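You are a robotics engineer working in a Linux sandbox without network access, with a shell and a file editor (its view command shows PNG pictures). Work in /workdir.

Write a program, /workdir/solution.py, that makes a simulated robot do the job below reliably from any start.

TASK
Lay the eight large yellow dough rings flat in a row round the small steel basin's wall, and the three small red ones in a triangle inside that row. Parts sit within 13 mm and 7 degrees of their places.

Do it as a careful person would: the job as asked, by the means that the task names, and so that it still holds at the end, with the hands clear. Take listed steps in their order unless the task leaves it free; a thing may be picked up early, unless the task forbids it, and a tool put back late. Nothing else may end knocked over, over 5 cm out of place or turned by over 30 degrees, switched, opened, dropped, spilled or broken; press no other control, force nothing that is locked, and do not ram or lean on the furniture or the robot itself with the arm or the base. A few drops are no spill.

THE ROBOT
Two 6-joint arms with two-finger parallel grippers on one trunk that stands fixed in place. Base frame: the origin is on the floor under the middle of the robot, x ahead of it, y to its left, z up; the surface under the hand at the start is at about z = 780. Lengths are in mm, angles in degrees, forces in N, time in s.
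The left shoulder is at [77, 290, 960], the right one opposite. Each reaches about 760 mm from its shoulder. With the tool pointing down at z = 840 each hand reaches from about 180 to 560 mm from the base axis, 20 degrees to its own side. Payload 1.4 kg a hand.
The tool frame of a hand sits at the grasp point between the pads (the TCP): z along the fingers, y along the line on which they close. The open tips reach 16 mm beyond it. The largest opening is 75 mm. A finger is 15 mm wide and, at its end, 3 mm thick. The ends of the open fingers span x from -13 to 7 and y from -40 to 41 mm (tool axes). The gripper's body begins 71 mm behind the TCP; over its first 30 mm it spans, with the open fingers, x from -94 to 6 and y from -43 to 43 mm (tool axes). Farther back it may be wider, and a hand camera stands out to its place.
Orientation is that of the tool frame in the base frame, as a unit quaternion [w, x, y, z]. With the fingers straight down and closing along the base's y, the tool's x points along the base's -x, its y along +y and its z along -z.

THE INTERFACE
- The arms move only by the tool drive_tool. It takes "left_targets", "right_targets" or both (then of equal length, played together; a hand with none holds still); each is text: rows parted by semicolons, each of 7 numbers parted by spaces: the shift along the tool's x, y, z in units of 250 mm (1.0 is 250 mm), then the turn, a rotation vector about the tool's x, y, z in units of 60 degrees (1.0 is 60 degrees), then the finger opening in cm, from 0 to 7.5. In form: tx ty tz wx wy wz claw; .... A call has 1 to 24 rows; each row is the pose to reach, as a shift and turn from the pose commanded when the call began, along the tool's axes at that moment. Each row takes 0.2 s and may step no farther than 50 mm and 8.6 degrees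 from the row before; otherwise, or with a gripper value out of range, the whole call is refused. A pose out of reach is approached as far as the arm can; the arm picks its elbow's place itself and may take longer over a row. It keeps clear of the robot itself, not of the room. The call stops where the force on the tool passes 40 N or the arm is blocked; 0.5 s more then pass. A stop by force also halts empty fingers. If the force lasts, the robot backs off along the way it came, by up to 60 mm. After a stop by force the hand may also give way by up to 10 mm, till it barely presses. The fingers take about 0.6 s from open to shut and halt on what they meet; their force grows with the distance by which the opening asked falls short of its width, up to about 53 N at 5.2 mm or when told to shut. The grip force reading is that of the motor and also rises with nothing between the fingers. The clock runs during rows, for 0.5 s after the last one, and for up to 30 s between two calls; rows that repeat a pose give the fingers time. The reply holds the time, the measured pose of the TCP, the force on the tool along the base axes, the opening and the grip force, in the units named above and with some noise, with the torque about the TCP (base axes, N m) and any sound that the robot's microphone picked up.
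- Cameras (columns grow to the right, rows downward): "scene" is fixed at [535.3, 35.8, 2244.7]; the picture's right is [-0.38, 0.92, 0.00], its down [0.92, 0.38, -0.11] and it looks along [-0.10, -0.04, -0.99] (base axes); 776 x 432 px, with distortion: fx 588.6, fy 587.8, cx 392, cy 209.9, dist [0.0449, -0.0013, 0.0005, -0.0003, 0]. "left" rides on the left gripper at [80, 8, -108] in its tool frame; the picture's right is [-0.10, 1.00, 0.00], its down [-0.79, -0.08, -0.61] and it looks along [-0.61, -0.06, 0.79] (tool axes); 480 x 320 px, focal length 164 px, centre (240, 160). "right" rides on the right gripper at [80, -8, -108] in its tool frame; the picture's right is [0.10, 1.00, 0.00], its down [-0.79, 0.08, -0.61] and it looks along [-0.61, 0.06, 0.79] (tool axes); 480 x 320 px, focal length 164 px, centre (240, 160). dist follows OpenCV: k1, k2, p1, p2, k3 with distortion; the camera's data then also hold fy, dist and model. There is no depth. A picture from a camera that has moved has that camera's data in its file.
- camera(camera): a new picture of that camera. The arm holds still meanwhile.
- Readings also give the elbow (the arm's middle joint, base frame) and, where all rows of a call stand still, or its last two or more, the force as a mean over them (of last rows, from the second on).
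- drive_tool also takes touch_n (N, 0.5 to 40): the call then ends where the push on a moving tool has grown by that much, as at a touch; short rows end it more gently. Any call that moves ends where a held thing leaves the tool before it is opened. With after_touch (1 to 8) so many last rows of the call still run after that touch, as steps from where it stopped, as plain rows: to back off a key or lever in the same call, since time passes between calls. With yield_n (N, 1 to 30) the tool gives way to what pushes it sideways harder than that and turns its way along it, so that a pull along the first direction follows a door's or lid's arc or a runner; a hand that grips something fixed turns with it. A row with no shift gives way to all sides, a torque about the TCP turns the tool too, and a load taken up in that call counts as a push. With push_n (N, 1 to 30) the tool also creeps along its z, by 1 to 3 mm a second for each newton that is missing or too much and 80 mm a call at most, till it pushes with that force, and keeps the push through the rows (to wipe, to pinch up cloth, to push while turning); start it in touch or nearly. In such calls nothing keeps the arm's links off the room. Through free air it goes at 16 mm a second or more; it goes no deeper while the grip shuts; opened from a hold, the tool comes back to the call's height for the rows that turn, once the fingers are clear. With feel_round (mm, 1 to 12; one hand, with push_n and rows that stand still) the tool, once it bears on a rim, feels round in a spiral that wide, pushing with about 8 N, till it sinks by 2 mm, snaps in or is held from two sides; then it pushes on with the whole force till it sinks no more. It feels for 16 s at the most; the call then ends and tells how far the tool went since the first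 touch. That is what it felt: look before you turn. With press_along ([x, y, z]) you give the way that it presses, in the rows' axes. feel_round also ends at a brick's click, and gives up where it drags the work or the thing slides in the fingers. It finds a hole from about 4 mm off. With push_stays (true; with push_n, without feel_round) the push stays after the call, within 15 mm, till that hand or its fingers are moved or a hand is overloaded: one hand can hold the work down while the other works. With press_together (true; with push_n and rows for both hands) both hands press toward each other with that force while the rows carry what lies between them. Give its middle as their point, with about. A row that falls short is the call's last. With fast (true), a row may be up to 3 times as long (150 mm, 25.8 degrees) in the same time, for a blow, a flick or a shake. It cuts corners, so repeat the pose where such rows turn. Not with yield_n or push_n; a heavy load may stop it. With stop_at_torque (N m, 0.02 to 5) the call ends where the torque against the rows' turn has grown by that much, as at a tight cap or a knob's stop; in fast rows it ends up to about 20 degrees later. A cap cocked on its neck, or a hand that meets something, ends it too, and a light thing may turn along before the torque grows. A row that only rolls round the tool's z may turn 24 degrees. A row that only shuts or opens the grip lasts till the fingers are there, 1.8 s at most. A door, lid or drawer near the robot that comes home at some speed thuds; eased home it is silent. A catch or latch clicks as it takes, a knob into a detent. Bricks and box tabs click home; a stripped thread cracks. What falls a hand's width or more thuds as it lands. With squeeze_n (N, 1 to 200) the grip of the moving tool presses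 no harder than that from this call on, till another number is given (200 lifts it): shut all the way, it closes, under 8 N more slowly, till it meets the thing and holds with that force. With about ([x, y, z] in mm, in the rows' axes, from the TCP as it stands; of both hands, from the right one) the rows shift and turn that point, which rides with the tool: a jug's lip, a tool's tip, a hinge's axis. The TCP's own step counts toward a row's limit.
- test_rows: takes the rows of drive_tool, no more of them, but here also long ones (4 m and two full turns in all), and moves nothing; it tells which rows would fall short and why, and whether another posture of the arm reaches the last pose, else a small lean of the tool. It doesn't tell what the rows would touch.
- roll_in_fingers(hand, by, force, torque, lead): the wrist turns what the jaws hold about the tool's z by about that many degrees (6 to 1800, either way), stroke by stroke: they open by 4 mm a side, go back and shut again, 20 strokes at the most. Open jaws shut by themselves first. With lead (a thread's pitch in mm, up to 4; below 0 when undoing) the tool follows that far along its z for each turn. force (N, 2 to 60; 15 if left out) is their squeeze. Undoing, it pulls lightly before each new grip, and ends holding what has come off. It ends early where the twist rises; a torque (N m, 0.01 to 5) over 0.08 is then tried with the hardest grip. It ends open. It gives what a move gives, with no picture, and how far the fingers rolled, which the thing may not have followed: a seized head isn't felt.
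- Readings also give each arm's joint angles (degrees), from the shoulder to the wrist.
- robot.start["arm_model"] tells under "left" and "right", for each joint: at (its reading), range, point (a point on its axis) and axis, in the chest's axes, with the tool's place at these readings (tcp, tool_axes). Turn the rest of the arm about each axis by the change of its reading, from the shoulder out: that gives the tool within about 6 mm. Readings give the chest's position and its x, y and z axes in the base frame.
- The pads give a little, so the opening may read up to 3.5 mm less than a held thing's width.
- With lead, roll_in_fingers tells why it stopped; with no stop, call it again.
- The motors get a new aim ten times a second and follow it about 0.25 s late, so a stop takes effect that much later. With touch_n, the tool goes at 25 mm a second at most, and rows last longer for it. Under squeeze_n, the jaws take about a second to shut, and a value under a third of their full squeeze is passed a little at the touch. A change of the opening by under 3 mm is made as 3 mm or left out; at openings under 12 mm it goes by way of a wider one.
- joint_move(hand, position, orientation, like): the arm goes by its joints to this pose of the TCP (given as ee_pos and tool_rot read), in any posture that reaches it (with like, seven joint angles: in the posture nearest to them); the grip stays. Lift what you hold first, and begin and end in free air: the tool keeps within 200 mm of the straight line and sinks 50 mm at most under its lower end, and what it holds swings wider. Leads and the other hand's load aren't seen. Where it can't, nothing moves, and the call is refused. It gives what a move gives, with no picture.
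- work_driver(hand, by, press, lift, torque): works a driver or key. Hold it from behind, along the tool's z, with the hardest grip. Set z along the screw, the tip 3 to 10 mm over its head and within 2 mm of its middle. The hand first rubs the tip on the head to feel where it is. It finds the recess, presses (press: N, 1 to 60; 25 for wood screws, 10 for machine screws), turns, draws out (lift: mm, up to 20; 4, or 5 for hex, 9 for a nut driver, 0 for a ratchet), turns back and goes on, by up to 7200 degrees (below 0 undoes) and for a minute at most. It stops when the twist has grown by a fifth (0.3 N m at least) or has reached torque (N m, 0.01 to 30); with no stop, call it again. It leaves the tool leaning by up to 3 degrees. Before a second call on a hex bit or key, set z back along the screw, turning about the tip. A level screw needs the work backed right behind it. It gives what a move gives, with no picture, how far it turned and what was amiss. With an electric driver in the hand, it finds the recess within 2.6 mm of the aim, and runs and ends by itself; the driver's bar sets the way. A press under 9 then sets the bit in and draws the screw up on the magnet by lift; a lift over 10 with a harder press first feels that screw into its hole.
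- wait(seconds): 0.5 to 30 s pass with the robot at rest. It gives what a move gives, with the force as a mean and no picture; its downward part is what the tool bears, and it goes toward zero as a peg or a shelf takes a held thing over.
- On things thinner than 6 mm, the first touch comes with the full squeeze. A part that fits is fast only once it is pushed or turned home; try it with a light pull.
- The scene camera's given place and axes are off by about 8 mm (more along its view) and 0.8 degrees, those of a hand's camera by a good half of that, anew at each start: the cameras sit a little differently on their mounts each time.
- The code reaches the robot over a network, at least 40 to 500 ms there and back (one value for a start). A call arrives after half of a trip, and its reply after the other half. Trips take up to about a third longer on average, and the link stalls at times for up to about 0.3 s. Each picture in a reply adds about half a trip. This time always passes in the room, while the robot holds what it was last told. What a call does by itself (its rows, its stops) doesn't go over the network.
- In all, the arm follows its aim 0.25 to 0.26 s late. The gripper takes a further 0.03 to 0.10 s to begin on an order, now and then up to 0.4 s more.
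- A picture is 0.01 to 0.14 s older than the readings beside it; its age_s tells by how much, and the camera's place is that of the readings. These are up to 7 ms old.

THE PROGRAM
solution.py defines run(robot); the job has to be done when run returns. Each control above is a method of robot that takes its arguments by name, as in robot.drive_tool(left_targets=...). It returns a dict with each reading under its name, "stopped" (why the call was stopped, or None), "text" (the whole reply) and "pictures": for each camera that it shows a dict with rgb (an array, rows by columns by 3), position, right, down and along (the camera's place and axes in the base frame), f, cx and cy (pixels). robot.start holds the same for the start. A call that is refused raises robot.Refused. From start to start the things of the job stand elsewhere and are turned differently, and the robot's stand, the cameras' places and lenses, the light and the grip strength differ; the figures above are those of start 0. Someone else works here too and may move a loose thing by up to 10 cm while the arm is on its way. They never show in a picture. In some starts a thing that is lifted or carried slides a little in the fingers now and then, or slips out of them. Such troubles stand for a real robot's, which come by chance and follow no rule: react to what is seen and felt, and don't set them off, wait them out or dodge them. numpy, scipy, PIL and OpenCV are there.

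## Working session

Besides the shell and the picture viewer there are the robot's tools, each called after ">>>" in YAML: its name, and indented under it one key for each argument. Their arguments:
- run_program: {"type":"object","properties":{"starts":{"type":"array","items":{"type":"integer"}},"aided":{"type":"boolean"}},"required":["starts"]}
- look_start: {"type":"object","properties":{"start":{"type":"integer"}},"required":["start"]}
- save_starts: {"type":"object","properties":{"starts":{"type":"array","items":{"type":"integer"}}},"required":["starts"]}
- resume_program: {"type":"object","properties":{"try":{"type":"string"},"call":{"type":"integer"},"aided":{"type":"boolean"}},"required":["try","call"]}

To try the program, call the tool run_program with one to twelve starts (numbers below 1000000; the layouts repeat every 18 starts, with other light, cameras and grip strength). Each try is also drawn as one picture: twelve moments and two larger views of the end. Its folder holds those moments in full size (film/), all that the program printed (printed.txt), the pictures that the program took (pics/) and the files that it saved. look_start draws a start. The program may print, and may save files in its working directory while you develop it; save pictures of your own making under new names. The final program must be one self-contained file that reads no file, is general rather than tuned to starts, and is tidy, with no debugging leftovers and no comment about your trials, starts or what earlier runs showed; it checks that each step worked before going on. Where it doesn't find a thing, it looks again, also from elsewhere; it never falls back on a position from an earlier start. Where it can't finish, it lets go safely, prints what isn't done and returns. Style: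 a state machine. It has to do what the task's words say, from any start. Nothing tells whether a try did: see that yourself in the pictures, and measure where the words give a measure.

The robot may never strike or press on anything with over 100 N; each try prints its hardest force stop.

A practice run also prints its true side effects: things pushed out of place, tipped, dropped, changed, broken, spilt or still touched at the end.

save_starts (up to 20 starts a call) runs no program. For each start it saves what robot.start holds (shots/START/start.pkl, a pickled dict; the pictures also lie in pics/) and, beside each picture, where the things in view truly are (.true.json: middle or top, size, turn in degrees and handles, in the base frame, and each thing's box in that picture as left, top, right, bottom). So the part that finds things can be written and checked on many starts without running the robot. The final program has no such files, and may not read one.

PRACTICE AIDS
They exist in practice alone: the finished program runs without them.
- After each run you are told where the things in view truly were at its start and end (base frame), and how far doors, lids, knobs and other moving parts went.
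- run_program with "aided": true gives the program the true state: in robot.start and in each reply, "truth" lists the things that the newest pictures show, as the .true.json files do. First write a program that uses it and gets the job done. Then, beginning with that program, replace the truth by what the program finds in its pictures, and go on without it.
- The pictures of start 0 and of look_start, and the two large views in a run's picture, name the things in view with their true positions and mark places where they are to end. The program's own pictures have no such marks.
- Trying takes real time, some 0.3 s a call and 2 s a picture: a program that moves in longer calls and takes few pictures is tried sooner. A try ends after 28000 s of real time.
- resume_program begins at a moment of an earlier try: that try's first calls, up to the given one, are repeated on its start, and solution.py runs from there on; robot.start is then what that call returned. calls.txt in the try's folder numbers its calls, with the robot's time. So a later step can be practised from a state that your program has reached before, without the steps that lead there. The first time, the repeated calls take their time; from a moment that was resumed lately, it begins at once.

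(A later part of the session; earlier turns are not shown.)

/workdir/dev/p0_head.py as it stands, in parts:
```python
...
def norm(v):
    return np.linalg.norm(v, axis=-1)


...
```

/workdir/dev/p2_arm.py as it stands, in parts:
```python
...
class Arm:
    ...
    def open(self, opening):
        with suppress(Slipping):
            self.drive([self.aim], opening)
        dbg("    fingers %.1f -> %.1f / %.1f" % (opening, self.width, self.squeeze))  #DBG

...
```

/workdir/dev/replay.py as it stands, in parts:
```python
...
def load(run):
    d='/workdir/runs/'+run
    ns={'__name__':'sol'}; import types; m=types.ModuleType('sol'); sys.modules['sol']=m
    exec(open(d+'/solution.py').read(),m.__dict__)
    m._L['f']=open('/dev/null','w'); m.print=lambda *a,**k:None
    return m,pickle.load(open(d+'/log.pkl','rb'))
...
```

>>> run_program:
  starts: [712,713,714,715,716,717,718,719,720,723,724,727]
  aided: true

```text
start 712: the program ran to its end; ended at 1160 s after 559 calls; force stops 0; side effects: none; picture: runs/049_start712/film.png
truly, at the start (base frame, mm): small steel basin middle [501.0, -150.0, 799.0], turned -90.0 degrees; large yellow dough ring middle [422.0, 306.0, 797.0], turned -169.0 degrees; large yellow dough ring middle [420.0, 222.0, 797.0], turned -134.0 degrees; large yellow dough ring middle [425.0, 137.0, 797.0], turned -162.0 degrees; large yellow dough ring middle [425.0, 49.0, 797.0], turned 12.0 degrees; large yellow dough ring middle [547.0, 355.0, 792.0], turned -33.0 degrees; large yellow dough ring middle [552.0, 269.0, 794.0], turned -60.0 degrees; large yellow dough ring middle [513.0, 136.0, 797.0], turned -11.0 degrees; large yellow dough ring middle [524.0, 29.0, 797.0], turned 64.0 degrees; small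 red dough ring middle [496.0, -350.0, 797.0], turned -126.0 degrees; small red dough ring middle [430.0, -429.0, 797.0], turned 179.0 degrees; small red dough ring middle [499.0, -518.0, 797.0], turned -89.0 degrees; bottle cap middle [510.0, 592.0, 1028.0], turned -90.0 degrees; green water bottle middle [510.0, 592.0, 907.0], turned -90.0 degrees; wide pastry board middle [466.0, 178.0, 786.0], turned -89.0 degrees; narrow pastry board middle [466.0, -453.0, 786.0], turned -88.0 degrees
truly, at the end (base frame, mm): small steel basin middle [501.0, -149.0, 799.0], turned -91.0 degrees; large yellow dough ring middle [498.0, -73.0, 789.0], turned 154.0 degrees; large yellow dough ring middle [446.0, -201.0, 789.0], turned -116.0 degrees; large yellow dough ring middle [553.0, -93.0, 789.0], turned -144.0 degrees; large yellow dough ring middle [570.0, -150.0, 789.0], turned 59.0 degrees; large yellow dough ring middle [428.0, -146.0, 789.0], turned 59.0 degrees; large yellow dough ring middle [449.0, -93.0, 789.0], turned -89.0 degrees; large yellow dough ring middle [497.0, -225.0, 789.0], turned -170.0 degrees; large yellow dough ring middle [554.0, -203.0, 789.0], turned -38.0 degrees; small red dough ring middle [487.0, -127.0, 789.0], turned -127.0 degrees; small red dough ring middle [524.0, -150.0, 789.0], turned -171.0 degrees; small red dough ring middle [489.0, -171.0, 789.0], turned -35.0 degrees; bottle cap middle [510.0, 592.0, 1028.0], turned -90.0 degrees; green water bottle middle [510.0, 592.0, 907.0], turned -90.0 degrees; narrow pastry board middle [466.0, -453.0, 786.0], turned -88.0 degrees
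truly, parts that move: hanging ring turns from -1 (shut) to 100 (open) degrees: -0.4 at the start, -0.4 to -0.4 on the way, -0.4 at the end; kitchen scale tare button slides from 0 (shut) to 2 (open) mm: -0 at the start, -0 to -0 on the way, -0 at the end
All rings lie in their places.
clock 1159 calls 559 real 2200

start 713: the program ran to its end; ended at 1406 s after 621 calls; force stops 0; side effects: none; picture: runs/049_start713/film.png
truly, at the start (base frame, mm): small steel basin middle [492.0, -59.0, 799.0], turned -88.0 degrees; large yellow dough ring middle [454.0, 446.0, 797.0], turned -15.0 degrees; large yellow dough ring middle [426.0, 320.0, 797.0], turned -136.0 degrees; large yellow dough ring middle [429.0, 235.0, 797.0], turned -163.0 degrees; large yellow dough ring middle [374.0, 121.0, 793.0], turned 122.0 degrees; large yellow dough ring middle [547.0, 407.0, 797.0], turned 75.0 degrees; large yellow dough ring middle [516.0, 318.0, 797.0], turned -165.0 degrees; large yellow dough ring middle [516.0, 231.0, 797.0], turned -12.0 degrees; large yellow dough ring middle [514.0, 148.0, 797.0], turned -74.0 degrees; small red dough ring middle [476.0, -235.0, 797.0], turned -65.0 degrees; small red dough ring middle [416.0, -284.0, 797.0], turned -172.0 degrees; small red dough ring middle [509.0, -420.0, 792.0], turned 177.0 degrees; bottle cap middle [510.0, 692.0, 1028.0], turned -90.0 degrees; green water bottle middle [510.0, 692.0, 907.0], turned -90.0 degrees; narrow pastry board middle [444.0, -324.0, 786.0], turned -85.0 degrees; wide pastry board middle [470.0, 275.0, 786.0], turned -90.0 degrees
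truly, at the end (base frame, mm): small steel basin middle [496.0, -60.0, 799.0], turned -88.0 degrees; large yellow dough ring middle [444.0, -5.0, 789.0], turned -9.0 degrees; large yellow dough ring middle [539.0, -120.0, 789.0], turned -22.0 degrees; large yellow dough ring middle [490.0, -137.0, 789.0], turned -172.0 degrees; large yellow dough ring middle [571.0, -63.0, 789.0], turned -3.0 degrees; large yellow dough ring middle [420.0, -58.0, 789.0], turned -177.0 degrees; large yellow dough ring middle [442.0, -114.0, 789.0], turned -126.0 degrees; large yellow dough ring middle [498.0, 16.0, 789.0], turned -104.0 degrees; large yellow dough ring middle [549.0, -11.0, 789.0], turned -67.0 degrees; small red dough ring middle [484.0, -83.0, 789.0], turned -49.0 degrees; small red dough ring middle [520.0, -61.0, 789.0], turned 66.0 degrees; small red dough ring middle [482.0, -37.0, 789.0], turned 124.0 degrees; bottle cap middle [510.0, 692.0, 1028.0], turned -90.0 degrees; green water bottle middle [510.0, 692.0, 907.0], turned -90.0 degrees; narrow pastry board middle [444.0, -324.0, 786.0], turned -85.0 degrees
truly, parts that move: hanging ring turns from -1 (shut) to 100 (open) degrees: -0.4 at the start, -0.4 to -0.4 on the way, -0.4 at the end; kitchen scale tare button slides from 0 (shut) to 2 (open) mm: -0 at the start, -0 to -0 on the way, -0 at the end
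A yellow ring seems to have left the fingers.
All rings lie in their places.
clock 1405 calls 621 real 2631

start 714: the program ran to its end; ended at 1289 s after 639 calls; force stops 0; side effects: none; picture: runs/049_start714/film.png
truly, at the start (base frame, mm): small steel basin middle [577.0, -163.0, 799.0], turned -91.0 degrees; large yellow dough ring middle [468.0, 343.0, 797.0], turned -69.0 degrees; large yellow dough ring middle [473.0, 224.0, 797.0], turned -136.0 degrees; large yellow dough ring middle [486.0, 142.0, 797.0], turned 99.0 degrees; large yellow dough ring middle [458.0, 38.0, 797.0], turned -157.0 degrees; large yellow dough ring middle [594.0, 313.0, 797.0], turned -155.0 degrees; large yellow dough ring middle [563.0, 222.0, 797.0], turned -165.0 degrees; large yellow dough ring middle [581.0, 130.0, 797.0], turned 119.0 degrees; large yellow dough ring middle [549.0, 26.0, 797.0], turned 62.0 degrees; small red dough ring middle [468.0, -379.0, 797.0], turned 4.0 degrees; small red dough ring middle [522.0, -527.0, 797.0], turned 15.0 degrees; small red dough ring middle [549.0, -396.0, 797.0], turned -6.0 degrees; bottle cap middle [560.0, 592.0, 1028.0], turned -90.0 degrees; green water bottle middle [560.0, 592.0, 907.0], turned -90.0 degrees; wide pastry board middle [517.0, 179.0, 786.0], turned -90.0 degrees; narrow pastry board middle [512.0, -460.0, 786.0], turned -87.0 degrees
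truly, at the end (base frame, mm): small steel basin middle [576.0, -163.0, 799.0], turned -94.0 degrees; large yellow dough ring middle [573.0, -91.0, 789.0], turned -110.0 degrees; large yellow dough ring middle [628.0, -107.0, 789.0], turned -178.0 degrees; large yellow dough ring middle [628.0, -212.0, 789.0], turned 1.0 degrees; large yellow dough ring middle [651.0, -162.0, 789.0], turned 172.0 degrees; large yellow dough ring middle [526.0, -220.0, 789.0], turned 146.0 degrees; large yellow dough ring middle [575.0, -240.0, 789.0], turned -161.0 degrees; large yellow dough ring middle [520.0, -111.0, 789.0], turned -171.0 degrees; large yellow dough ring middle [500.0, -168.0, 789.0], turned -167.0 degrees; small red dough ring middle [601.0, -165.0, 789.0], turned -31.0 degrees; small red dough ring middle [565.0, -142.0, 789.0], turned 27.0 degrees; small red dough ring middle [564.0, -182.0, 789.0], turned -53.0 degrees; bottle cap middle [560.0, 592.0, 1028.0], turned -90.0 degrees; green water bottle middle [560.0, 592.0, 907.0], turned -90.0 degrees
truly, parts that move: hanging ring turns from -1 (shut) to 100 (open) degrees: -0.4 at the start, -0.4 to -0.4 on the way, -0.4 at the end; kitchen scale tare button slides from 0 (shut) to 2 (open) mm: -0 at the start, -0 to -0 on the way, -0 at the end
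All rings lie in their places.
clock 1288 calls 639 real 2423

start 715: the program ran to its end; ended at 1445 s after 689 calls; force stops 0; side effects: bottle tipped; bottle was pushed out of place; picture: runs/049_start715/film.png
truly, at the start (base frame, mm): small steel basin middle [398.0, -1.0, 799.0], turned 91.0 degrees; large yellow dough ring middle [305.0, 456.0, 797.0], turned 91.0 degrees; large yellow dough ring middle [297.0, 370.0, 797.0], turned 66.0 degrees; large yellow dough ring middle [345.0, 289.0, 797.0], turned -158.0 degrees; large yellow dough ring middle [349.0, 200.0, 797.0], turned 15.0 degrees; large yellow dough ring middle [397.0, 497.0, 797.0], turned -47.0 degrees; large yellow dough ring middle [445.0, 384.0, 797.0], turned -50.0 degrees; large yellow dough ring middle [454.0, 294.0, 797.0], turned -167.0 degrees; large yellow dough ring middle [467.0, 212.0, 797.0], turned 82.0 degrees; small red dough ring middle [415.0, -195.0, 793.0], turned 146.0 degrees; small red dough ring middle [400.0, -262.0, 793.0], turned 152.0 degrees; small red dough ring middle [362.0, -327.0, 797.0], turned 157.0 degrees; wide pastry board middle [382.0, 332.0, 786.0], turned -85.0 degrees; narrow pastry board middle [343.0, -269.0, 786.0], turned -105.0 degrees; striped board middle [672.0, 409.0, 788.0], turned -73.0 degrees
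truly, at the end (base frame, mm): small steel basin middle [396.0, -1.0, 799.0], turned 90.0 degrees; large yellow dough ring middle [390.0, -77.0, 789.0], turned 163.0 degrees; large yellow dough ring middle [445.0, 50.0, 789.0], turned -72.0 degrees; large yellow dough ring middle [441.0, -53.0, 789.0], turned 111.0 degrees; large yellow dough ring middle [467.0, -2.0, 789.0], turned -11.0 degrees; large yellow dough ring middle [341.0, 53.0, 789.0], turned -155.0 degrees; large yellow dough ring middle [394.0, 75.0, 789.0], turned -135.0 degrees; large yellow dough ring middle [340.0, -54.0, 789.0], turned -177.0 degrees; large yellow dough ring middle [320.0, -1.0, 789.0], turned -112.0 degrees; small red dough ring middle [381.0, 22.0, 789.0], turned 77.0 degrees; small red dough ring middle [380.0, -21.0, 789.0], turned 120.0 degrees; small red dough ring middle [417.0, -3.0, 789.0], turned -71.0 degrees; wide pastry board middle [382.0, 332.0, 786.0], turned -85.0 degrees; narrow pastry board middle [343.0, -268.0, 786.0], turned -105.0 degrees
truly, parts that move: hanging ring turns from -1 (shut) to 100 (open) degrees: -0.4 at the start, -0.4 to -0.4 on the way, -0.4 at the end; kitchen scale tare button slides from 0 (shut) to 2 (open) mm: -0 at the start, -0 to -0 on the way, -0 at the end
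A yellow ring seems to have left the fingers.
All rings lie in their places.
clock 1445 calls 689 real 2736

start 716: the program ran to its end; ended at 1061 s after 591 calls; force stops 0; side effects: none; picture: runs/049_start716/film.png
truly, at the start (base frame, mm): small steel basin middle [449.0, -52.0, 799.0], turned 88.0 degrees; large yellow dough ring middle [302.0, 459.0, 792.0], turned -30.0 degrees; large yellow dough ring middle [344.0, 331.0, 797.0], turned -135.0 degrees; large yellow dough ring middle [348.0, 247.0, 797.0], turned -162.0 degrees; large yellow dough ring middle [346.0, 158.0, 797.0], turned 11.0 degrees; large yellow dough ring middle [459.0, 453.0, 794.0], turned 80.0 degrees; large yellow dough ring middle [467.0, 330.0, 797.0], turned -36.0 degrees; large yellow dough ring middle [435.0, 244.0, 797.0], turned -12.0 degrees; large yellow dough ring middle [434.0, 161.0, 797.0], turned -73.0 degrees; small red dough ring middle [414.0, -281.0, 797.0], turned -25.0 degrees; small red dough ring middle [303.0, -401.0, 793.0], turned 121.0 degrees; small red dough ring middle [399.0, -455.0, 794.0], turned 40.0 degrees; wide pastry board middle [389.0, 287.0, 786.0], turned -89.0 degrees; narrow pastry board middle [359.0, -380.0, 786.0], turned -99.0 degrees
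truly, at the end (base frame, mm): small steel basin middle [445.0, -55.0, 799.0], turned 89.0 degrees; large yellow dough ring middle [495.0, -3.0, 789.0], turned 81.0 degrees; large yellow dough ring middle [445.0, 19.0, 789.0], turned 142.0 degrees; large yellow dough ring middle [447.0, -131.0, 789.0], turned 100.0 degrees; large yellow dough ring middle [518.0, -56.0, 789.0], turned -37.0 degrees; large yellow dough ring middle [370.0, -60.0, 789.0], turned -63.0 degrees; large yellow dough ring middle [392.0, -2.0, 789.0], turned 123.0 degrees; large yellow dough ring middle [497.0, -110.0, 789.0], turned 160.0 degrees; large yellow dough ring middle [397.0, -115.0, 789.0], turned -89.0 degrees; small red dough ring middle [467.0, -59.0, 789.0], turned -26.0 degrees; small red dough ring middle [431.0, -33.0, 789.0], turned 40.0 degrees; small red dough ring middle [430.0, -82.0, 789.0], turned 134.0 degrees; narrow pastry board middle [359.0, -379.0, 786.0], turned -99.0 degrees; wide pastry board middle [389.0, 287.0, 786.0], turned -89.0 degrees
truly, parts that move: hanging ring turns from -1 (shut) to 100 (open) degrees: -0.4 at the start, -0.4 to -0.4 on the way, -0.4 at the end; kitchen scale tare button slides from 0 (shut) to 2 (open) mm: -0 at the start, -0 to -0 on the way, -0 at the end
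A yellow ring seems to have left the fingers.
All rings lie in their places.
clock 1061 calls 591 real 2152

start 717: the program ran to its end; ended at 1167 s after 521 calls; force stops 0; side effects: none; picture: runs/049_start717/film.png
truly, at the start (base frame, mm): small steel basin middle [497.0, -150.0, 799.0], turned 8.0 degrees; large yellow dough ring middle [353.0, 360.0, 792.0], turned 175.0 degrees; large yellow dough ring middle [384.0, 223.0, 797.0], turned -136.0 degrees; large yellow dough ring middle [386.0, 138.0, 797.0], turned -163.0 degrees; large yellow dough ring middle [382.0, 50.0, 797.0], turned 10.0 degrees; large yellow dough ring middle [497.0, 322.0, 797.0], turned -138.0 degrees; large yellow dough ring middle [481.0, 208.0, 797.0], turned 85.0 degrees; large yellow dough ring middle [473.0, 134.0, 797.0], turned -13.0 degrees; large yellow dough ring middle [470.0, 51.0, 797.0], turned -75.0 degrees; small red dough ring middle [447.0, -326.0, 797.0], turned -81.0 degrees; small red dough ring middle [458.0, -476.0, 797.0], turned 23.0 degrees; small red dough ring middle [410.0, -547.0, 793.0], turned -78.0 degrees; bottle cap middle [460.0, 592.0, 1028.0], turned -90.0 degrees; green water bottle middle [460.0, 592.0, 907.0], turned -90.0 degrees; wide pastry board middle [428.0, 178.0, 786.0], turned -90.0 degrees; narrow pastry board middle [446.0, -429.0, 786.0], turned -84.0 degrees
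truly, at the end (base frame, mm): small steel basin middle [498.0, -151.0, 799.0], turned 7.0 degrees; large yellow dough ring middle [496.0, -77.0, 789.0], turned 3.0 degrees; large yellow dough ring middle [448.0, -207.0, 789.0], turned 4.0 degrees; large yellow dough ring middle [551.0, -97.0, 789.0], turned -146.0 degrees; large yellow dough ring middle [571.0, -152.0, 789.0], turned 51.0 degrees; large yellow dough ring middle [422.0, -152.0, 789.0], turned -175.0 degrees; large yellow dough ring middle [445.0, -97.0, 789.0], turned 83.0 degrees; large yellow dough ring middle [498.0, -228.0, 789.0], turned -165.0 degrees; large yellow dough ring middle [548.0, -207.0, 789.0], turned -111.0 degrees; small red dough ring middle [482.0, -173.0, 789.0], turned -116.0 degrees; small red dough ring middle [524.0, -151.0, 789.0], turned 70.0 degrees; small red dough ring middle [487.0, -130.0, 789.0], turned -168.0 degrees; narrow pastry board middle [446.0, -429.0, 786.0], turned -84.0 degrees
truly, parts that move: kitchen scale tare button slides from 0 (shut) to 2 (open) mm: -0 at the start, -0 to -0 on the way, -0 at the end; hanging ring turns from -1 (shut) to 100 (open) degrees: -0.4 at the start, -0.4 to -0.4 on the way, -0.4 at the end
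All rings lie in their places.
clock 1166 calls 521 real 2160

start 718: the program ran to its end; ended at 1052 s after 539 calls; force stops 0; side effects: none; picture: runs/049_start718/film.png
truly, at the start (base frame, mm): small steel basin middle [460.0, -150.0, 799.0], turned -90.0 degrees; large yellow dough ring middle [375.0, 333.0, 797.0], turned -21.0 degrees; large yellow dough ring middle [332.0, 220.0, 795.0], turned -113.0 degrees; large yellow dough ring middle [379.0, 135.0, 797.0], turned -163.0 degrees; large yellow dough ring middle [376.0, 46.0, 797.0], turned 10.0 degrees; large yellow dough ring middle [464.0, 361.0, 793.0], turned -47.0 degrees; large yellow dough ring middle [502.0, 271.0, 797.0], turned 143.0 degrees; large yellow dough ring middle [466.0, 131.0, 797.0], turned -13.0 degrees; large yellow dough ring middle [496.0, 15.0, 795.0], turned -4.0 degrees; small red dough ring middle [442.0, -320.0, 797.0], turned 104.0 degrees; small red dough ring middle [351.0, -454.0, 792.0], turned 163.0 degrees; small red dough ring middle [375.0, -556.0, 792.0], turned -58.0 degrees; bottle cap middle [460.0, 592.0, 1028.0], turned -90.0 degrees; green water bottle middle [460.0, 592.0, 907.0], turned -90.0 degrees; narrow pastry board middle [405.0, -425.0, 786.0], turned -90.0 degrees; wide pastry board middle [420.0, 175.0, 786.0], turned -90.0 degrees
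truly, at the end (base frame, mm): small steel basin middle [458.0, -152.0, 799.0], turned -89.0 degrees; large yellow dough ring middle [406.0, -97.0, 789.0], turned -28.0 degrees; large yellow dough ring middle [453.0, -227.0, 789.0], turned -1.0 degrees; large yellow dough ring middle [510.0, -99.0, 789.0], turned -151.0 degrees; large yellow dough ring middle [534.0, -154.0, 789.0], turned -14.0 degrees; large yellow dough ring middle [461.0, -77.0, 789.0], turned 143.0 degrees; large yellow dough ring middle [385.0, -150.0, 789.0], turned 69.0 degrees; large yellow dough ring middle [404.0, -205.0, 789.0], turned -123.0 degrees; large yellow dough ring middle [506.0, -207.0, 789.0], turned -151.0 degrees; small red dough ring middle [483.0, -152.0, 789.0], turned 112.0 degrees; small red dough ring middle [446.0, -131.0, 789.0], turned -106.0 degrees; small red dough ring middle [442.0, -177.0, 789.0], turned 83.0 degrees; green water bottle middle [460.0, 592.0, 907.0], turned -90.0 degrees; narrow pastry board middle [405.0, -425.0, 786.0], turned -90.0 degrees
truly, parts that move: kitchen scale tare button slides from 0 (shut) to 2 (open) mm: -0 at the start, -0 to -0 on the way, -0 at the end; hanging ring turns from -1 (shut) to 100 (open) degrees: -0.4 at the start, -0.4 to -0.4 on the way, -0.4 at the end
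All rings lie in their places.
clock 1051 calls 539 real 1953

start 719: the program ran to its end; ended at 1052 s after 495 calls; force stops 0; side effects: none; picture: runs/049_start719/film.png
truly, at the start (base frame, mm): small steel basin middle [360.0, -150.0, 799.0], turned -90.0 degrees; large yellow dough ring middle [283.0, 325.0, 797.0], turned 177.0 degrees; large yellow dough ring middle [244.0, 215.0, 797.0], turned 86.0 degrees; large yellow dough ring middle [231.0, 127.0, 795.0], turned -43.0 degrees; large yellow dough ring middle [276.0, 46.0, 797.0], turned 10.0 degrees; large yellow dough ring middle [382.0, 358.0, 793.0], turned 63.0 degrees; large yellow dough ring middle [366.0, 218.0, 797.0], turned -165.0 degrees; large yellow dough ring middle [366.0, 131.0, 797.0], turned -13.0 degrees; large yellow dough ring middle [384.0, 22.0, 797.0], turned -125.0 degrees; small red dough ring middle [280.0, -359.0, 793.0], turned 37.0 degrees; small red dough ring middle [360.0, -456.0, 797.0], turned -111.0 degrees; small red dough ring middle [348.0, -519.0, 797.0], turned -71.0 degrees; wide pastry board middle [320.0, 175.0, 786.0], turned -90.0 degrees; narrow pastry board middle [320.0, -474.0, 786.0], turned -94.0 degrees
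truly, at the end (base frame, mm): small steel basin middle [358.0, -148.0, 799.0], turned -90.0 degrees; large yellow dough ring middle [353.0, -75.0, 789.0], turned 134.0 degrees; large yellow dough ring middle [302.0, -98.0, 789.0], turned 121.0 degrees; large yellow dough ring middle [357.0, -224.0, 789.0], turned 4.0 degrees; large yellow dough ring middle [434.0, -148.0, 789.0], turned 35.0 degrees; large yellow dough ring middle [306.0, -198.0, 789.0], turned -86.0 degrees; large yellow dough ring middle [283.0, -148.0, 789.0], turned -98.0 degrees; large yellow dough ring middle [408.0, -95.0, 789.0], turned -1.0 degrees; large yellow dough ring middle [411.0, -203.0, 789.0], turned -160.0 degrees; small red dough ring middle [345.0, -126.0, 789.0], turned -29.0 degrees; small red dough ring middle [345.0, -170.0, 789.0], turned -75.0 degrees; small red dough ring middle [381.0, -147.0, 789.0], turned -64.0 degrees; bottle cap middle [360.0, 592.0, 1028.0], turned -90.0 degrees; green water bottle middle [360.0, 592.0, 907.0], turned -90.0 degrees; narrow pastry board middle [320.0, -474.0, 786.0], turned -94.0 degrees
truly, parts that move: kitchen scale tare button slides from 0 (shut) to 2 (open) mm: -0 at the start, -0 to -0 on the way, -0 at the end; hanging ring turns from -1 (shut) to 100 (open) degrees: -0.4 at the start, -0.4 to -0.4 on the way, -0.4 at the end; pail handle turns from 0 (shut) to 200 (open) degrees: -0 at the start, -0 to -0 on the way, -0 at the end
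A yellow ring seems to have left the fingers.
A yellow ring seems to have left the fingers.
All rings lie in their places.
clock 1051 calls 495 real 1944

start 720: the program ran to its end; ended at 1127 s after 587 calls; force stops 0; side effects: none; picture: runs/049_start720/film.png
truly, at the start (base frame, mm): small steel basin middle [547.0, -106.0, 799.0], turned -87.0 degrees; large yellow dough ring middle [404.0, 393.0, 797.0], turned 47.0 degrees; large yellow dough ring middle [343.0, 293.0, 794.0], turned 155.0 degrees; large yellow dough ring middle [331.0, 205.0, 794.0], turned 128.0 degrees; large yellow dough ring middle [371.0, 97.0, 797.0], turned 178.0 degrees; large yellow dough ring middle [487.0, 358.0, 797.0], turned 84.0 degrees; large yellow dough ring middle [507.0, 264.0, 797.0], turned -55.0 degrees; large yellow dough ring middle [466.0, 185.0, 797.0], turned -21.0 degrees; large yellow dough ring middle [452.0, 103.0, 797.0], turned -82.0 degrees; small red dough ring middle [390.0, -306.0, 797.0], turned -104.0 degrees; small red dough ring middle [430.0, -397.0, 797.0], turned -13.0 degrees; small red dough ring middle [349.0, -483.0, 797.0], turned -48.0 degrees; wide pastry board middle [426.0, 235.0, 786.0], turned -98.0 degrees; narrow pastry board middle [397.0, -422.0, 786.0], turned -98.0 degrees
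truly, at the end (base frame, mm): small steel basin middle [520.0, -118.0, 799.0], turned -89.0 degrees; large yellow dough ring middle [468.0, -172.0, 789.0], turned 120.0 degrees; large yellow dough ring middle [444.0, -117.0, 789.0], turned -27.0 degrees; large yellow dough ring middle [574.0, -67.0, 789.0], turned 74.0 degrees; large yellow dough ring middle [595.0, -120.0, 789.0], turned 153.0 degrees; large yellow dough ring middle [519.0, -195.0, 789.0], turned 49.0 degrees; large yellow dough ring middle [466.0, -64.0, 789.0], turned -106.0 degrees; large yellow dough ring middle [520.0, -45.0, 789.0], turned 43.0 degrees; large yellow dough ring middle [571.0, -174.0, 789.0], turned -131.0 degrees; small red dough ring middle [508.0, -140.0, 789.0], turned 4.0 degrees; small red dough ring middle [547.0, -117.0, 789.0], turned -14.0 degrees; small red dough ring middle [508.0, -97.0, 789.0], turned -163.0 degrees; narrow pastry board middle [397.0, -422.0, 786.0], turned -98.0 degrees; green water bottle middle [460.0, 642.0, 907.0], turned -90.0 degrees
truly, parts that move: kitchen scale tare button slides from 0 (shut) to 2 (open) mm: -0 at the start, -0 to -0 on the way, -0 at the end; hanging ring turns from -1 (shut) to 100 (open) degrees: -0.4 at the start, -0.4 to -0.4 on the way, -0.4 at the end
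A yellow ring seems to have left the fingers.
All rings lie in their places.
clock 1126 calls 587 real 2109

start 723: the program ran to its end; ended at 1141 s after 593 calls; force stops 0; side effects: none; picture: runs/049_start723/film.png
truly, at the start (base frame, mm): small steel basin middle [439.0, -159.0, 799.0], turned -89.0 degrees; large yellow dough ring middle [362.0, 355.0, 797.0], turned -178.0 degrees; large yellow dough ring middle [305.0, 276.0, 796.0], turned 58.0 degrees; large yellow dough ring middle [383.0, 193.0, 797.0], turned 6.0 degrees; large yellow dough ring middle [287.0, 93.0, 797.0], turned 15.0 degrees; large yellow dough ring middle [463.0, 362.0, 797.0], turned -67.0 degrees; large yellow dough ring middle [465.0, 274.0, 797.0], turned 156.0 degrees; large yellow dough ring middle [462.0, 175.0, 797.0], turned 65.0 degrees; large yellow dough ring middle [463.0, 90.0, 793.0], turned 12.0 degrees; small red dough ring middle [342.0, -360.0, 797.0], turned -164.0 degrees; small red dough ring middle [484.0, -385.0, 785.0], turned 150.0 degrees; small red dough ring middle [335.0, -543.0, 797.0], turned -168.0 degrees; bottle cap middle [410.0, 592.0, 1028.0], turned -90.0 degrees; green water bottle middle [410.0, 592.0, 907.0], turned -90.0 degrees; wide pastry board middle [385.0, 223.0, 786.0], turned -98.0 degrees; narrow pastry board middle [351.0, -428.0, 786.0], turned -84.0 degrees
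truly, at the end (base frame, mm): small steel basin middle [439.0, -157.0, 799.0], turned -91.0 degrees; large yellow dough ring middle [491.0, -103.0, 789.0], turned -100.0 degrees; large yellow dough ring middle [364.0, -158.0, 789.0], turned 88.0 degrees; large yellow dough ring middle [493.0, -210.0, 789.0], turned -110.0 degrees; large yellow dough ring middle [515.0, -158.0, 789.0], turned 38.0 degrees; large yellow dough ring middle [441.0, -234.0, 789.0], turned 82.0 degrees; large yellow dough ring middle [388.0, -213.0, 789.0], turned -110.0 degrees; large yellow dough ring middle [385.0, -104.0, 789.0], turned 64.0 degrees; large yellow dough ring middle [441.0, -81.0, 789.0], turned -56.0 degrees; small red dough ring middle [428.0, -181.0, 789.0], turned -128.0 degrees; small red dough ring middle [464.0, -156.0, 789.0], turned 134.0 degrees; small red dough ring middle [400.0, -222.0, 799.0], turned -122.0 degrees; green water bottle middle [410.0, 592.0, 907.0], turned -90.0 degrees; narrow pastry board middle [351.0, -428.0, 786.0], turned -84.0 degrees
truly, parts that move: kitchen scale tare button slides from 0 (shut) to 2 (open) mm: -0 at the start, -0 to -0 on the way, -0 at the end; hanging ring turns from -1 (shut) to 100 (open) degrees: -0.4 at the start, -0.4 to -0.4 on the way, -0.4 at the end
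A yellow ring seems to have left the fingers.
A red ring seems to have left the fingers.
Not done: 1 of the 3 red rings are not flat in their places.
clock 1140 calls 593 real 2162

start 724: the program ran to its end; ended at 890 s after 446 calls; force stops 0; side effects: none; picture: runs/049_start724/film.png
truly, at the start (base frame, mm): small steel basin middle [390.0, -143.0, 799.0], turned 6.0 degrees; large yellow dough ring middle [243.0, 354.0, 794.0], turned -117.0 degrees; large yellow dough ring middle [236.0, 246.0, 797.0], turned -94.0 degrees; large yellow dough ring middle [267.0, 148.0, 797.0], turned -166.0 degrees; large yellow dough ring middle [239.0, 53.0, 797.0], turned 127.0 degrees; large yellow dough ring middle [395.0, 358.0, 793.0], turned 36.0 degrees; large yellow dough ring middle [404.0, 221.0, 794.0], turned 23.0 degrees; large yellow dough ring middle [354.0, 139.0, 797.0], turned -16.0 degrees; large yellow dough ring middle [389.0, 47.0, 796.0], turned -166.0 degrees; small red dough ring middle [339.0, -358.0, 795.0], turned -122.0 degrees; small red dough ring middle [343.0, -472.0, 795.0], turned -54.0 degrees; small red dough ring middle [321.0, -554.0, 797.0], turned 151.0 degrees; bottle cap middle [360.0, 592.0, 1028.0], turned -90.0 degrees; green water bottle middle [360.0, 592.0, 907.0], turned -90.0 degrees; narrow pastry board middle [292.0, -442.0, 786.0], turned -88.0 degrees; wide pastry board middle [310.0, 185.0, 786.0], turned -93.0 degrees
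truly, at the end (base frame, mm): small steel basin middle [388.0, -145.0, 799.0], turned 6.0 degrees; large yellow dough ring middle [389.0, -69.0, 789.0], turned 149.0 degrees; large yellow dough ring middle [338.0, -201.0, 789.0], turned -37.0 degrees; large yellow dough ring middle [464.0, -146.0, 789.0], turned -125.0 degrees; large yellow dough ring middle [443.0, -198.0, 789.0], turned -124.0 degrees; large yellow dough ring middle [333.0, -92.0, 789.0], turned -48.0 degrees; large yellow dough ring middle [312.0, -140.0, 789.0], turned 17.0 degrees; large yellow dough ring middle [446.0, -95.0, 789.0], turned -5.0 degrees; large yellow dough ring middle [389.0, -221.0, 789.0], turned -115.0 degrees; small red dough ring middle [376.0, -120.0, 789.0], turned 165.0 degrees; small red dough ring middle [375.0, -164.0, 789.0], turned 21.0 degrees; small red dough ring middle [413.0, -146.0, 789.0], turned 122.0 degrees; bottle cap middle [360.0, 592.0, 1028.0], turned -90.0 degrees; green water bottle middle [360.0, 592.0, 907.0], turned -90.0 degrees; narrow pastry board middle [292.0, -442.0, 786.0], turned -88.0 degrees; pail handle middle [486.0, 752.0, 982.0], turned to -0.0 degrees (shut 0.0, open 200.0)
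truly, parts that move: pail handle turns from 0 (shut) to 200 (open) degrees: -0 at the start, -0 to -0 on the way, -0 at the end; hanging ring turns from -1 (shut) to 100 (open) degrees: -0.4 at the start, -0.4 to -0.4 on the way, -0.4 at the end; kitchen scale tare button slides from 0 (shut) to 2 (open) mm: -0 at the start, -0 to -0 on the way, -0 at the end
A yellow ring seems to have left the fingers.
All rings lie in their places.
clock 889 calls 446 real 1653

start 727: the program ran to its end; ended at 1041 s after 529 calls; force stops 0; side effects: rg red broken; picture: runs/049_start727/film.png
truly, at the start (base frame, mm): small steel basin middle [466.0, -108.0, 799.0], turned -93.0 degrees; large yellow dough ring middle [328.0, 400.0, 797.0], turned -62.0 degrees; large yellow dough ring middle [311.0, 316.0, 797.0], turned -175.0 degrees; large yellow dough ring middle [273.0, 215.0, 793.0], turned -140.0 degrees; large yellow dough ring middle [321.0, 107.0, 797.0], turned -123.0 degrees; large yellow dough ring middle [441.0, 368.0, 797.0], turned 81.0 degrees; large yellow dough ring middle [428.0, 281.0, 797.0], turned -175.0 degrees; large yellow dough ring middle [431.0, 200.0, 797.0], turned 85.0 degrees; large yellow dough ring middle [443.0, 85.0, 793.0], turned -111.0 degrees; small red dough ring middle [296.0, -387.0, 791.0], turned 18.0 degrees; small red dough ring middle [377.0, -307.0, 797.0], turned -79.0 degrees; small red dough ring middle [398.0, -500.0, 792.0], turned -165.0 degrees; bottle cap middle [410.0, 642.0, 1028.0], turned -90.0 degrees; green water bottle middle [410.0, 642.0, 907.0], turned -90.0 degrees; narrow pastry board middle [355.0, -375.0, 786.0], turned -90.0 degrees; wide pastry board middle [375.0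, 247.0, 786.0], turned -100.0 degrees
truly, at the end (base frame, mm): small steel basin middle [466.0, -107.0, 799.0], turned -94.0 degrees; large yellow dough ring middle [391.0, -109.0, 789.0], turned -41.0 degrees; large yellow dough ring middle [416.0, -164.0, 789.0], turned -65.0 degrees; large yellow dough ring middle [519.0, -161.0, 789.0], turned 5.0 degrees; large yellow dough ring middle [542.0, -107.0, 789.0], turned 75.0 degrees; large yellow dough ring middle [466.0, -31.0, 789.0], turned -9.0 degrees; large yellow dough ring middle [469.0, -182.0, 789.0], turned 18.0 degrees; large yellow dough ring middle [414.0, -53.0, 789.0], turned -86.0 degrees; large yellow dough ring middle [520.0, -54.0, 789.0], turned 67.0 degrees; small red dough ring middle [454.0, -128.0, 789.0], turned 46.0 degrees; small red dough ring middle [494.0, -108.0, 789.0], turned -54.0 degrees; small red dough ring middle [458.0, -86.0, 789.0], turned -3.0 degrees; bottle cap middle [410.0, 642.0, 1028.0], turned -90.0 degrees; green water bottle middle [410.0, 642.0, 907.0], turned -90.0 degrees; narrow pastry board middle [355.0, -375.0, 786.0], turned -90.0 degrees; wide pastry board middle [376.0, 247.0, 786.0], turned -100.0 degrees
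truly, parts that move: kitchen scale tare button slides from 0 (shut) to 2 (open) mm: -0 at the start, -0 to -0 on the way, -0 at the end; hanging ring turns from -1 (shut) to 100 (open) degrees: -0.4 at the start, -0.4 to -0.4 on the way, -0.4 at the end
A yellow ring seems to have left the fingers.
A yellow ring seems to have left the fingers.
All rings lie in their places.
clock 1041 calls 529 real 2000
```

```bash
cd /workdir/dev; cat > t_bottle.py <<'E'
from rec import *
run=sys.argv[1]; st,log=pickle.load(open('/workdir/runs/%s/log.pkl'%run,'rb')); last={}
for i,(n,k,r) in enumerate([('s',{},st)]+log):
    T=r.get('truth'); T=T.get('things',T) if isinstance(T,dict) else T
    for x in T or []:
        if 'bottle' in x['name'] and 'centre' in x:
            c=np.array(x['centre'])
            if x['name'] not in last or norm(c-last[x['name']][1])>3: print(i-1,x['name'],c,x.get('size'),x.get('tilt'),'last seen',last.get(x['name'],[None])[0])
            last[x['name']]=(i-1,c)
E
python t_bottle.py 049_start715 | head -20; grep -n "INJECT\|== SEARCH\|== RECOVER\|== INSPECT\|transfer" ../runs/049_start715/dbg.txt | cut -c1-170
```

```text
1 green water bottle [410. 742. 907.] [73.0, 71.0, 254.0] 0 last seen None
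35 bottle cap [ 410.  742. 1028.] [41.0, 41.0, 19.0] 0 last seen None
600 green water bottle [452. 801. 905.] [73.0, 71.0, 254.0] 28 last seen 599
34:  transfer left yellow [344.5 195.9 797. ] tilt 0 -> [470.9  -4.7 789. ]  cost 0.4 slant -10 wrist [-15.   -0.   -3.8] tries 0
44:  transfer left yellow [388.1 213.6 797. ] tilt 0 -> [470.9  -4.7 789. ]  cost 0.4 slant -10 wrist [-13.    6.4  36.4] tries 0
81:  transfer left yellow [339.7 284.5 797. ] tilt 0 -> [448.9 -57.8 789. ]  cost 0.7 slant -10 wrist [-14.3   5.3  25.2] tries 0
122:  transfer left yellow [463.1 208.1 797. ] tilt 0 -> [452.4  44.6 789. ]  cost 0.4 slant -10 wrist [-15.1  -1.  -10.7] tries 0
139:INJECT drop part 1.00 [496.3  85.9 858.4] r 135
153:  transfer left yellow [291.2 365.6 797. ] tilt 0 -> [452.3  44.5 789. ]  cost 0.5 slant -10 wrist [-15.3   1.8   5.6] tries 0
191:  transfer left yellow [299.  451.8 797. ] tilt 0 -> [395.1 -79.8 789. ]  cost 0.6 slant 0 wrist [ -5.3   0.9 -41.2] tries 0
231:  transfer left yellow [440.2 380.7 797. ] tilt 0 -> [396.2  70.1 789. ]  cost 0.3 slant -10 wrist [-15.2   2.7  10.3] tries 0
270:  transfer left yellow [449.3 290.4 797. ] tilt 0 -> [342.2 -57.6 789. ]  cost 0.8 slant -10 wrist [-14.6   5.   23.7] tries 0
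308:  transfer left yellow [390.4 492.9 797. ] tilt 0 -> [342.9  48.4 789. ]  cost 0.6 slant -10 wrist [-11.1   9.2  55.8] tries 0
346:  transfer left yellow [500.4  71.3 805.1] tilt 68 -> [320.6  -4.5 789. ]  cost 14.5 slant -40 wrist [ -1.6 -38.6  24.8] tries 0
356:  transfer left yellow [500.2  71.5 805.1] tilt 68 -> [320.6  -4.5 789. ]  cost 14.4 slant -40 wrist [ -1.9 -38.9  24.7] tries 1
366:  transfer left yellow [500.3  71.3 805.1] tilt 68 -> [320.6  -4.5 789. ]  cost 14.5 slant -40 wrist [ -2.2 -39.   24.7] tries 2
390:  transfer left yellow [502.1  70.1 804.8] tilt 66 -> [320.6  -4.5 789. ]  cost 18.6 slant -40 wrist [ -4.9 -40.4  20.6] tries 3
398:  transfer left yellow [502.   70.1 804.8] tilt 66 -> [320.6  -4.5 789. ]  cost 18.7 slant -40 wrist [ -4.7 -40.6  20.5] tries 4
406:  transfer left yellow [502.   70.1 804.8] tilt 66 -> [320.5  -4.5 789. ]  cost 18.6 slant -40 wrist [ -4.7 -40.6  20.4] tries 5
414:  transfer left yellow [502.1  70.1 804.8] tilt 66 -> [320.5  -4.5 789. ]  cost 18.6 slant -40 wrist [ -4.8 -40.6  20.5] tries 6
422:  transfer left yellow [502.1  70.1 804.8] tilt 66 -> [320.5  -4.5 789. ]  cost 18.6 slant -40 wrist [ -4.9 -40.4  20.5] tries 7
430:  transfer right red [ 361.1 -331.   797. ] tilt 0 -> [421.1  -5.1 789. ]  cost 0.2 slant 5 wrist [ 4.1 -3.1 25.2] tries 0
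470:  transfer right red [ 398.9 -266.1  792.1] tilt 31 -> [382.8 -27.1 789. ]  cost 0.8 slant -15 wrist [ 17.5  -1.2 -35.9] tries 0
485:INJECT drop part 1.00 [367.4 -53.9 858.4] r 56
511:== INSPECT t=893 call=440
518:  transfer left red [368.5 -47.  789. ] tilt 0 -> [382.8 -27.2 789. ]  cost 0.6 slant -10 wrist [-16.2  -2.3 -16. ] tries 0
522:  transfer left red [368.5 -47.  794.9] tilt 26 -> [382.8 -27.2 789. ]  cost 1.6 slant -15 wrist [-18.2 -14.1  49.6] tries 1
560:  transfer right red [ 413.6 -199.3  792. ] tilt 31 -> [382.8  17.  789. ]  cost 0.9 slant -15 wrist [12.3 11.8  1.9] tries 0
600:== SEARCH t=1046 call=511
665:  transfer left yellow [501.3  68.  805. ] tilt 67 -> [320.5  -4.4 789. ]  cost 14.9 slant -40 wrist [ -4.3 -42.   20.6] tries 0
675:  transfer left yellow [338.2  45.8 789. ] tilt 0 -> [342.9  48.4 789. ]  cost 1.2 slant -10 wrist [-16.    3.7  18.6] tries 1
716:== SEARCH t=1232 call=594
722:  transfer left yellow [418.8 746.6 785. ] tilt 0 -> [320.6  -4.4 789. ]  cost 20.3 slant -25 wrist [-31.6   0.9   0.6] tries 0
731:== SEARCH t=1265 call=606
797:  transfer left yellow [516.6  42.6 805.2] tilt 69 -> [320.6  -4.4 789. ]  cost 17.5 slant -45 wrist [-11.9 -38.3  32.7] tries 0
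807:  transfer left yellow [502.2  71.6 804.4] tilt 63 -> [320.6  -4.4 789. ]  cost 13.9 slant -40 wrist [ -7.6 -39.   21.2] tries 0
```

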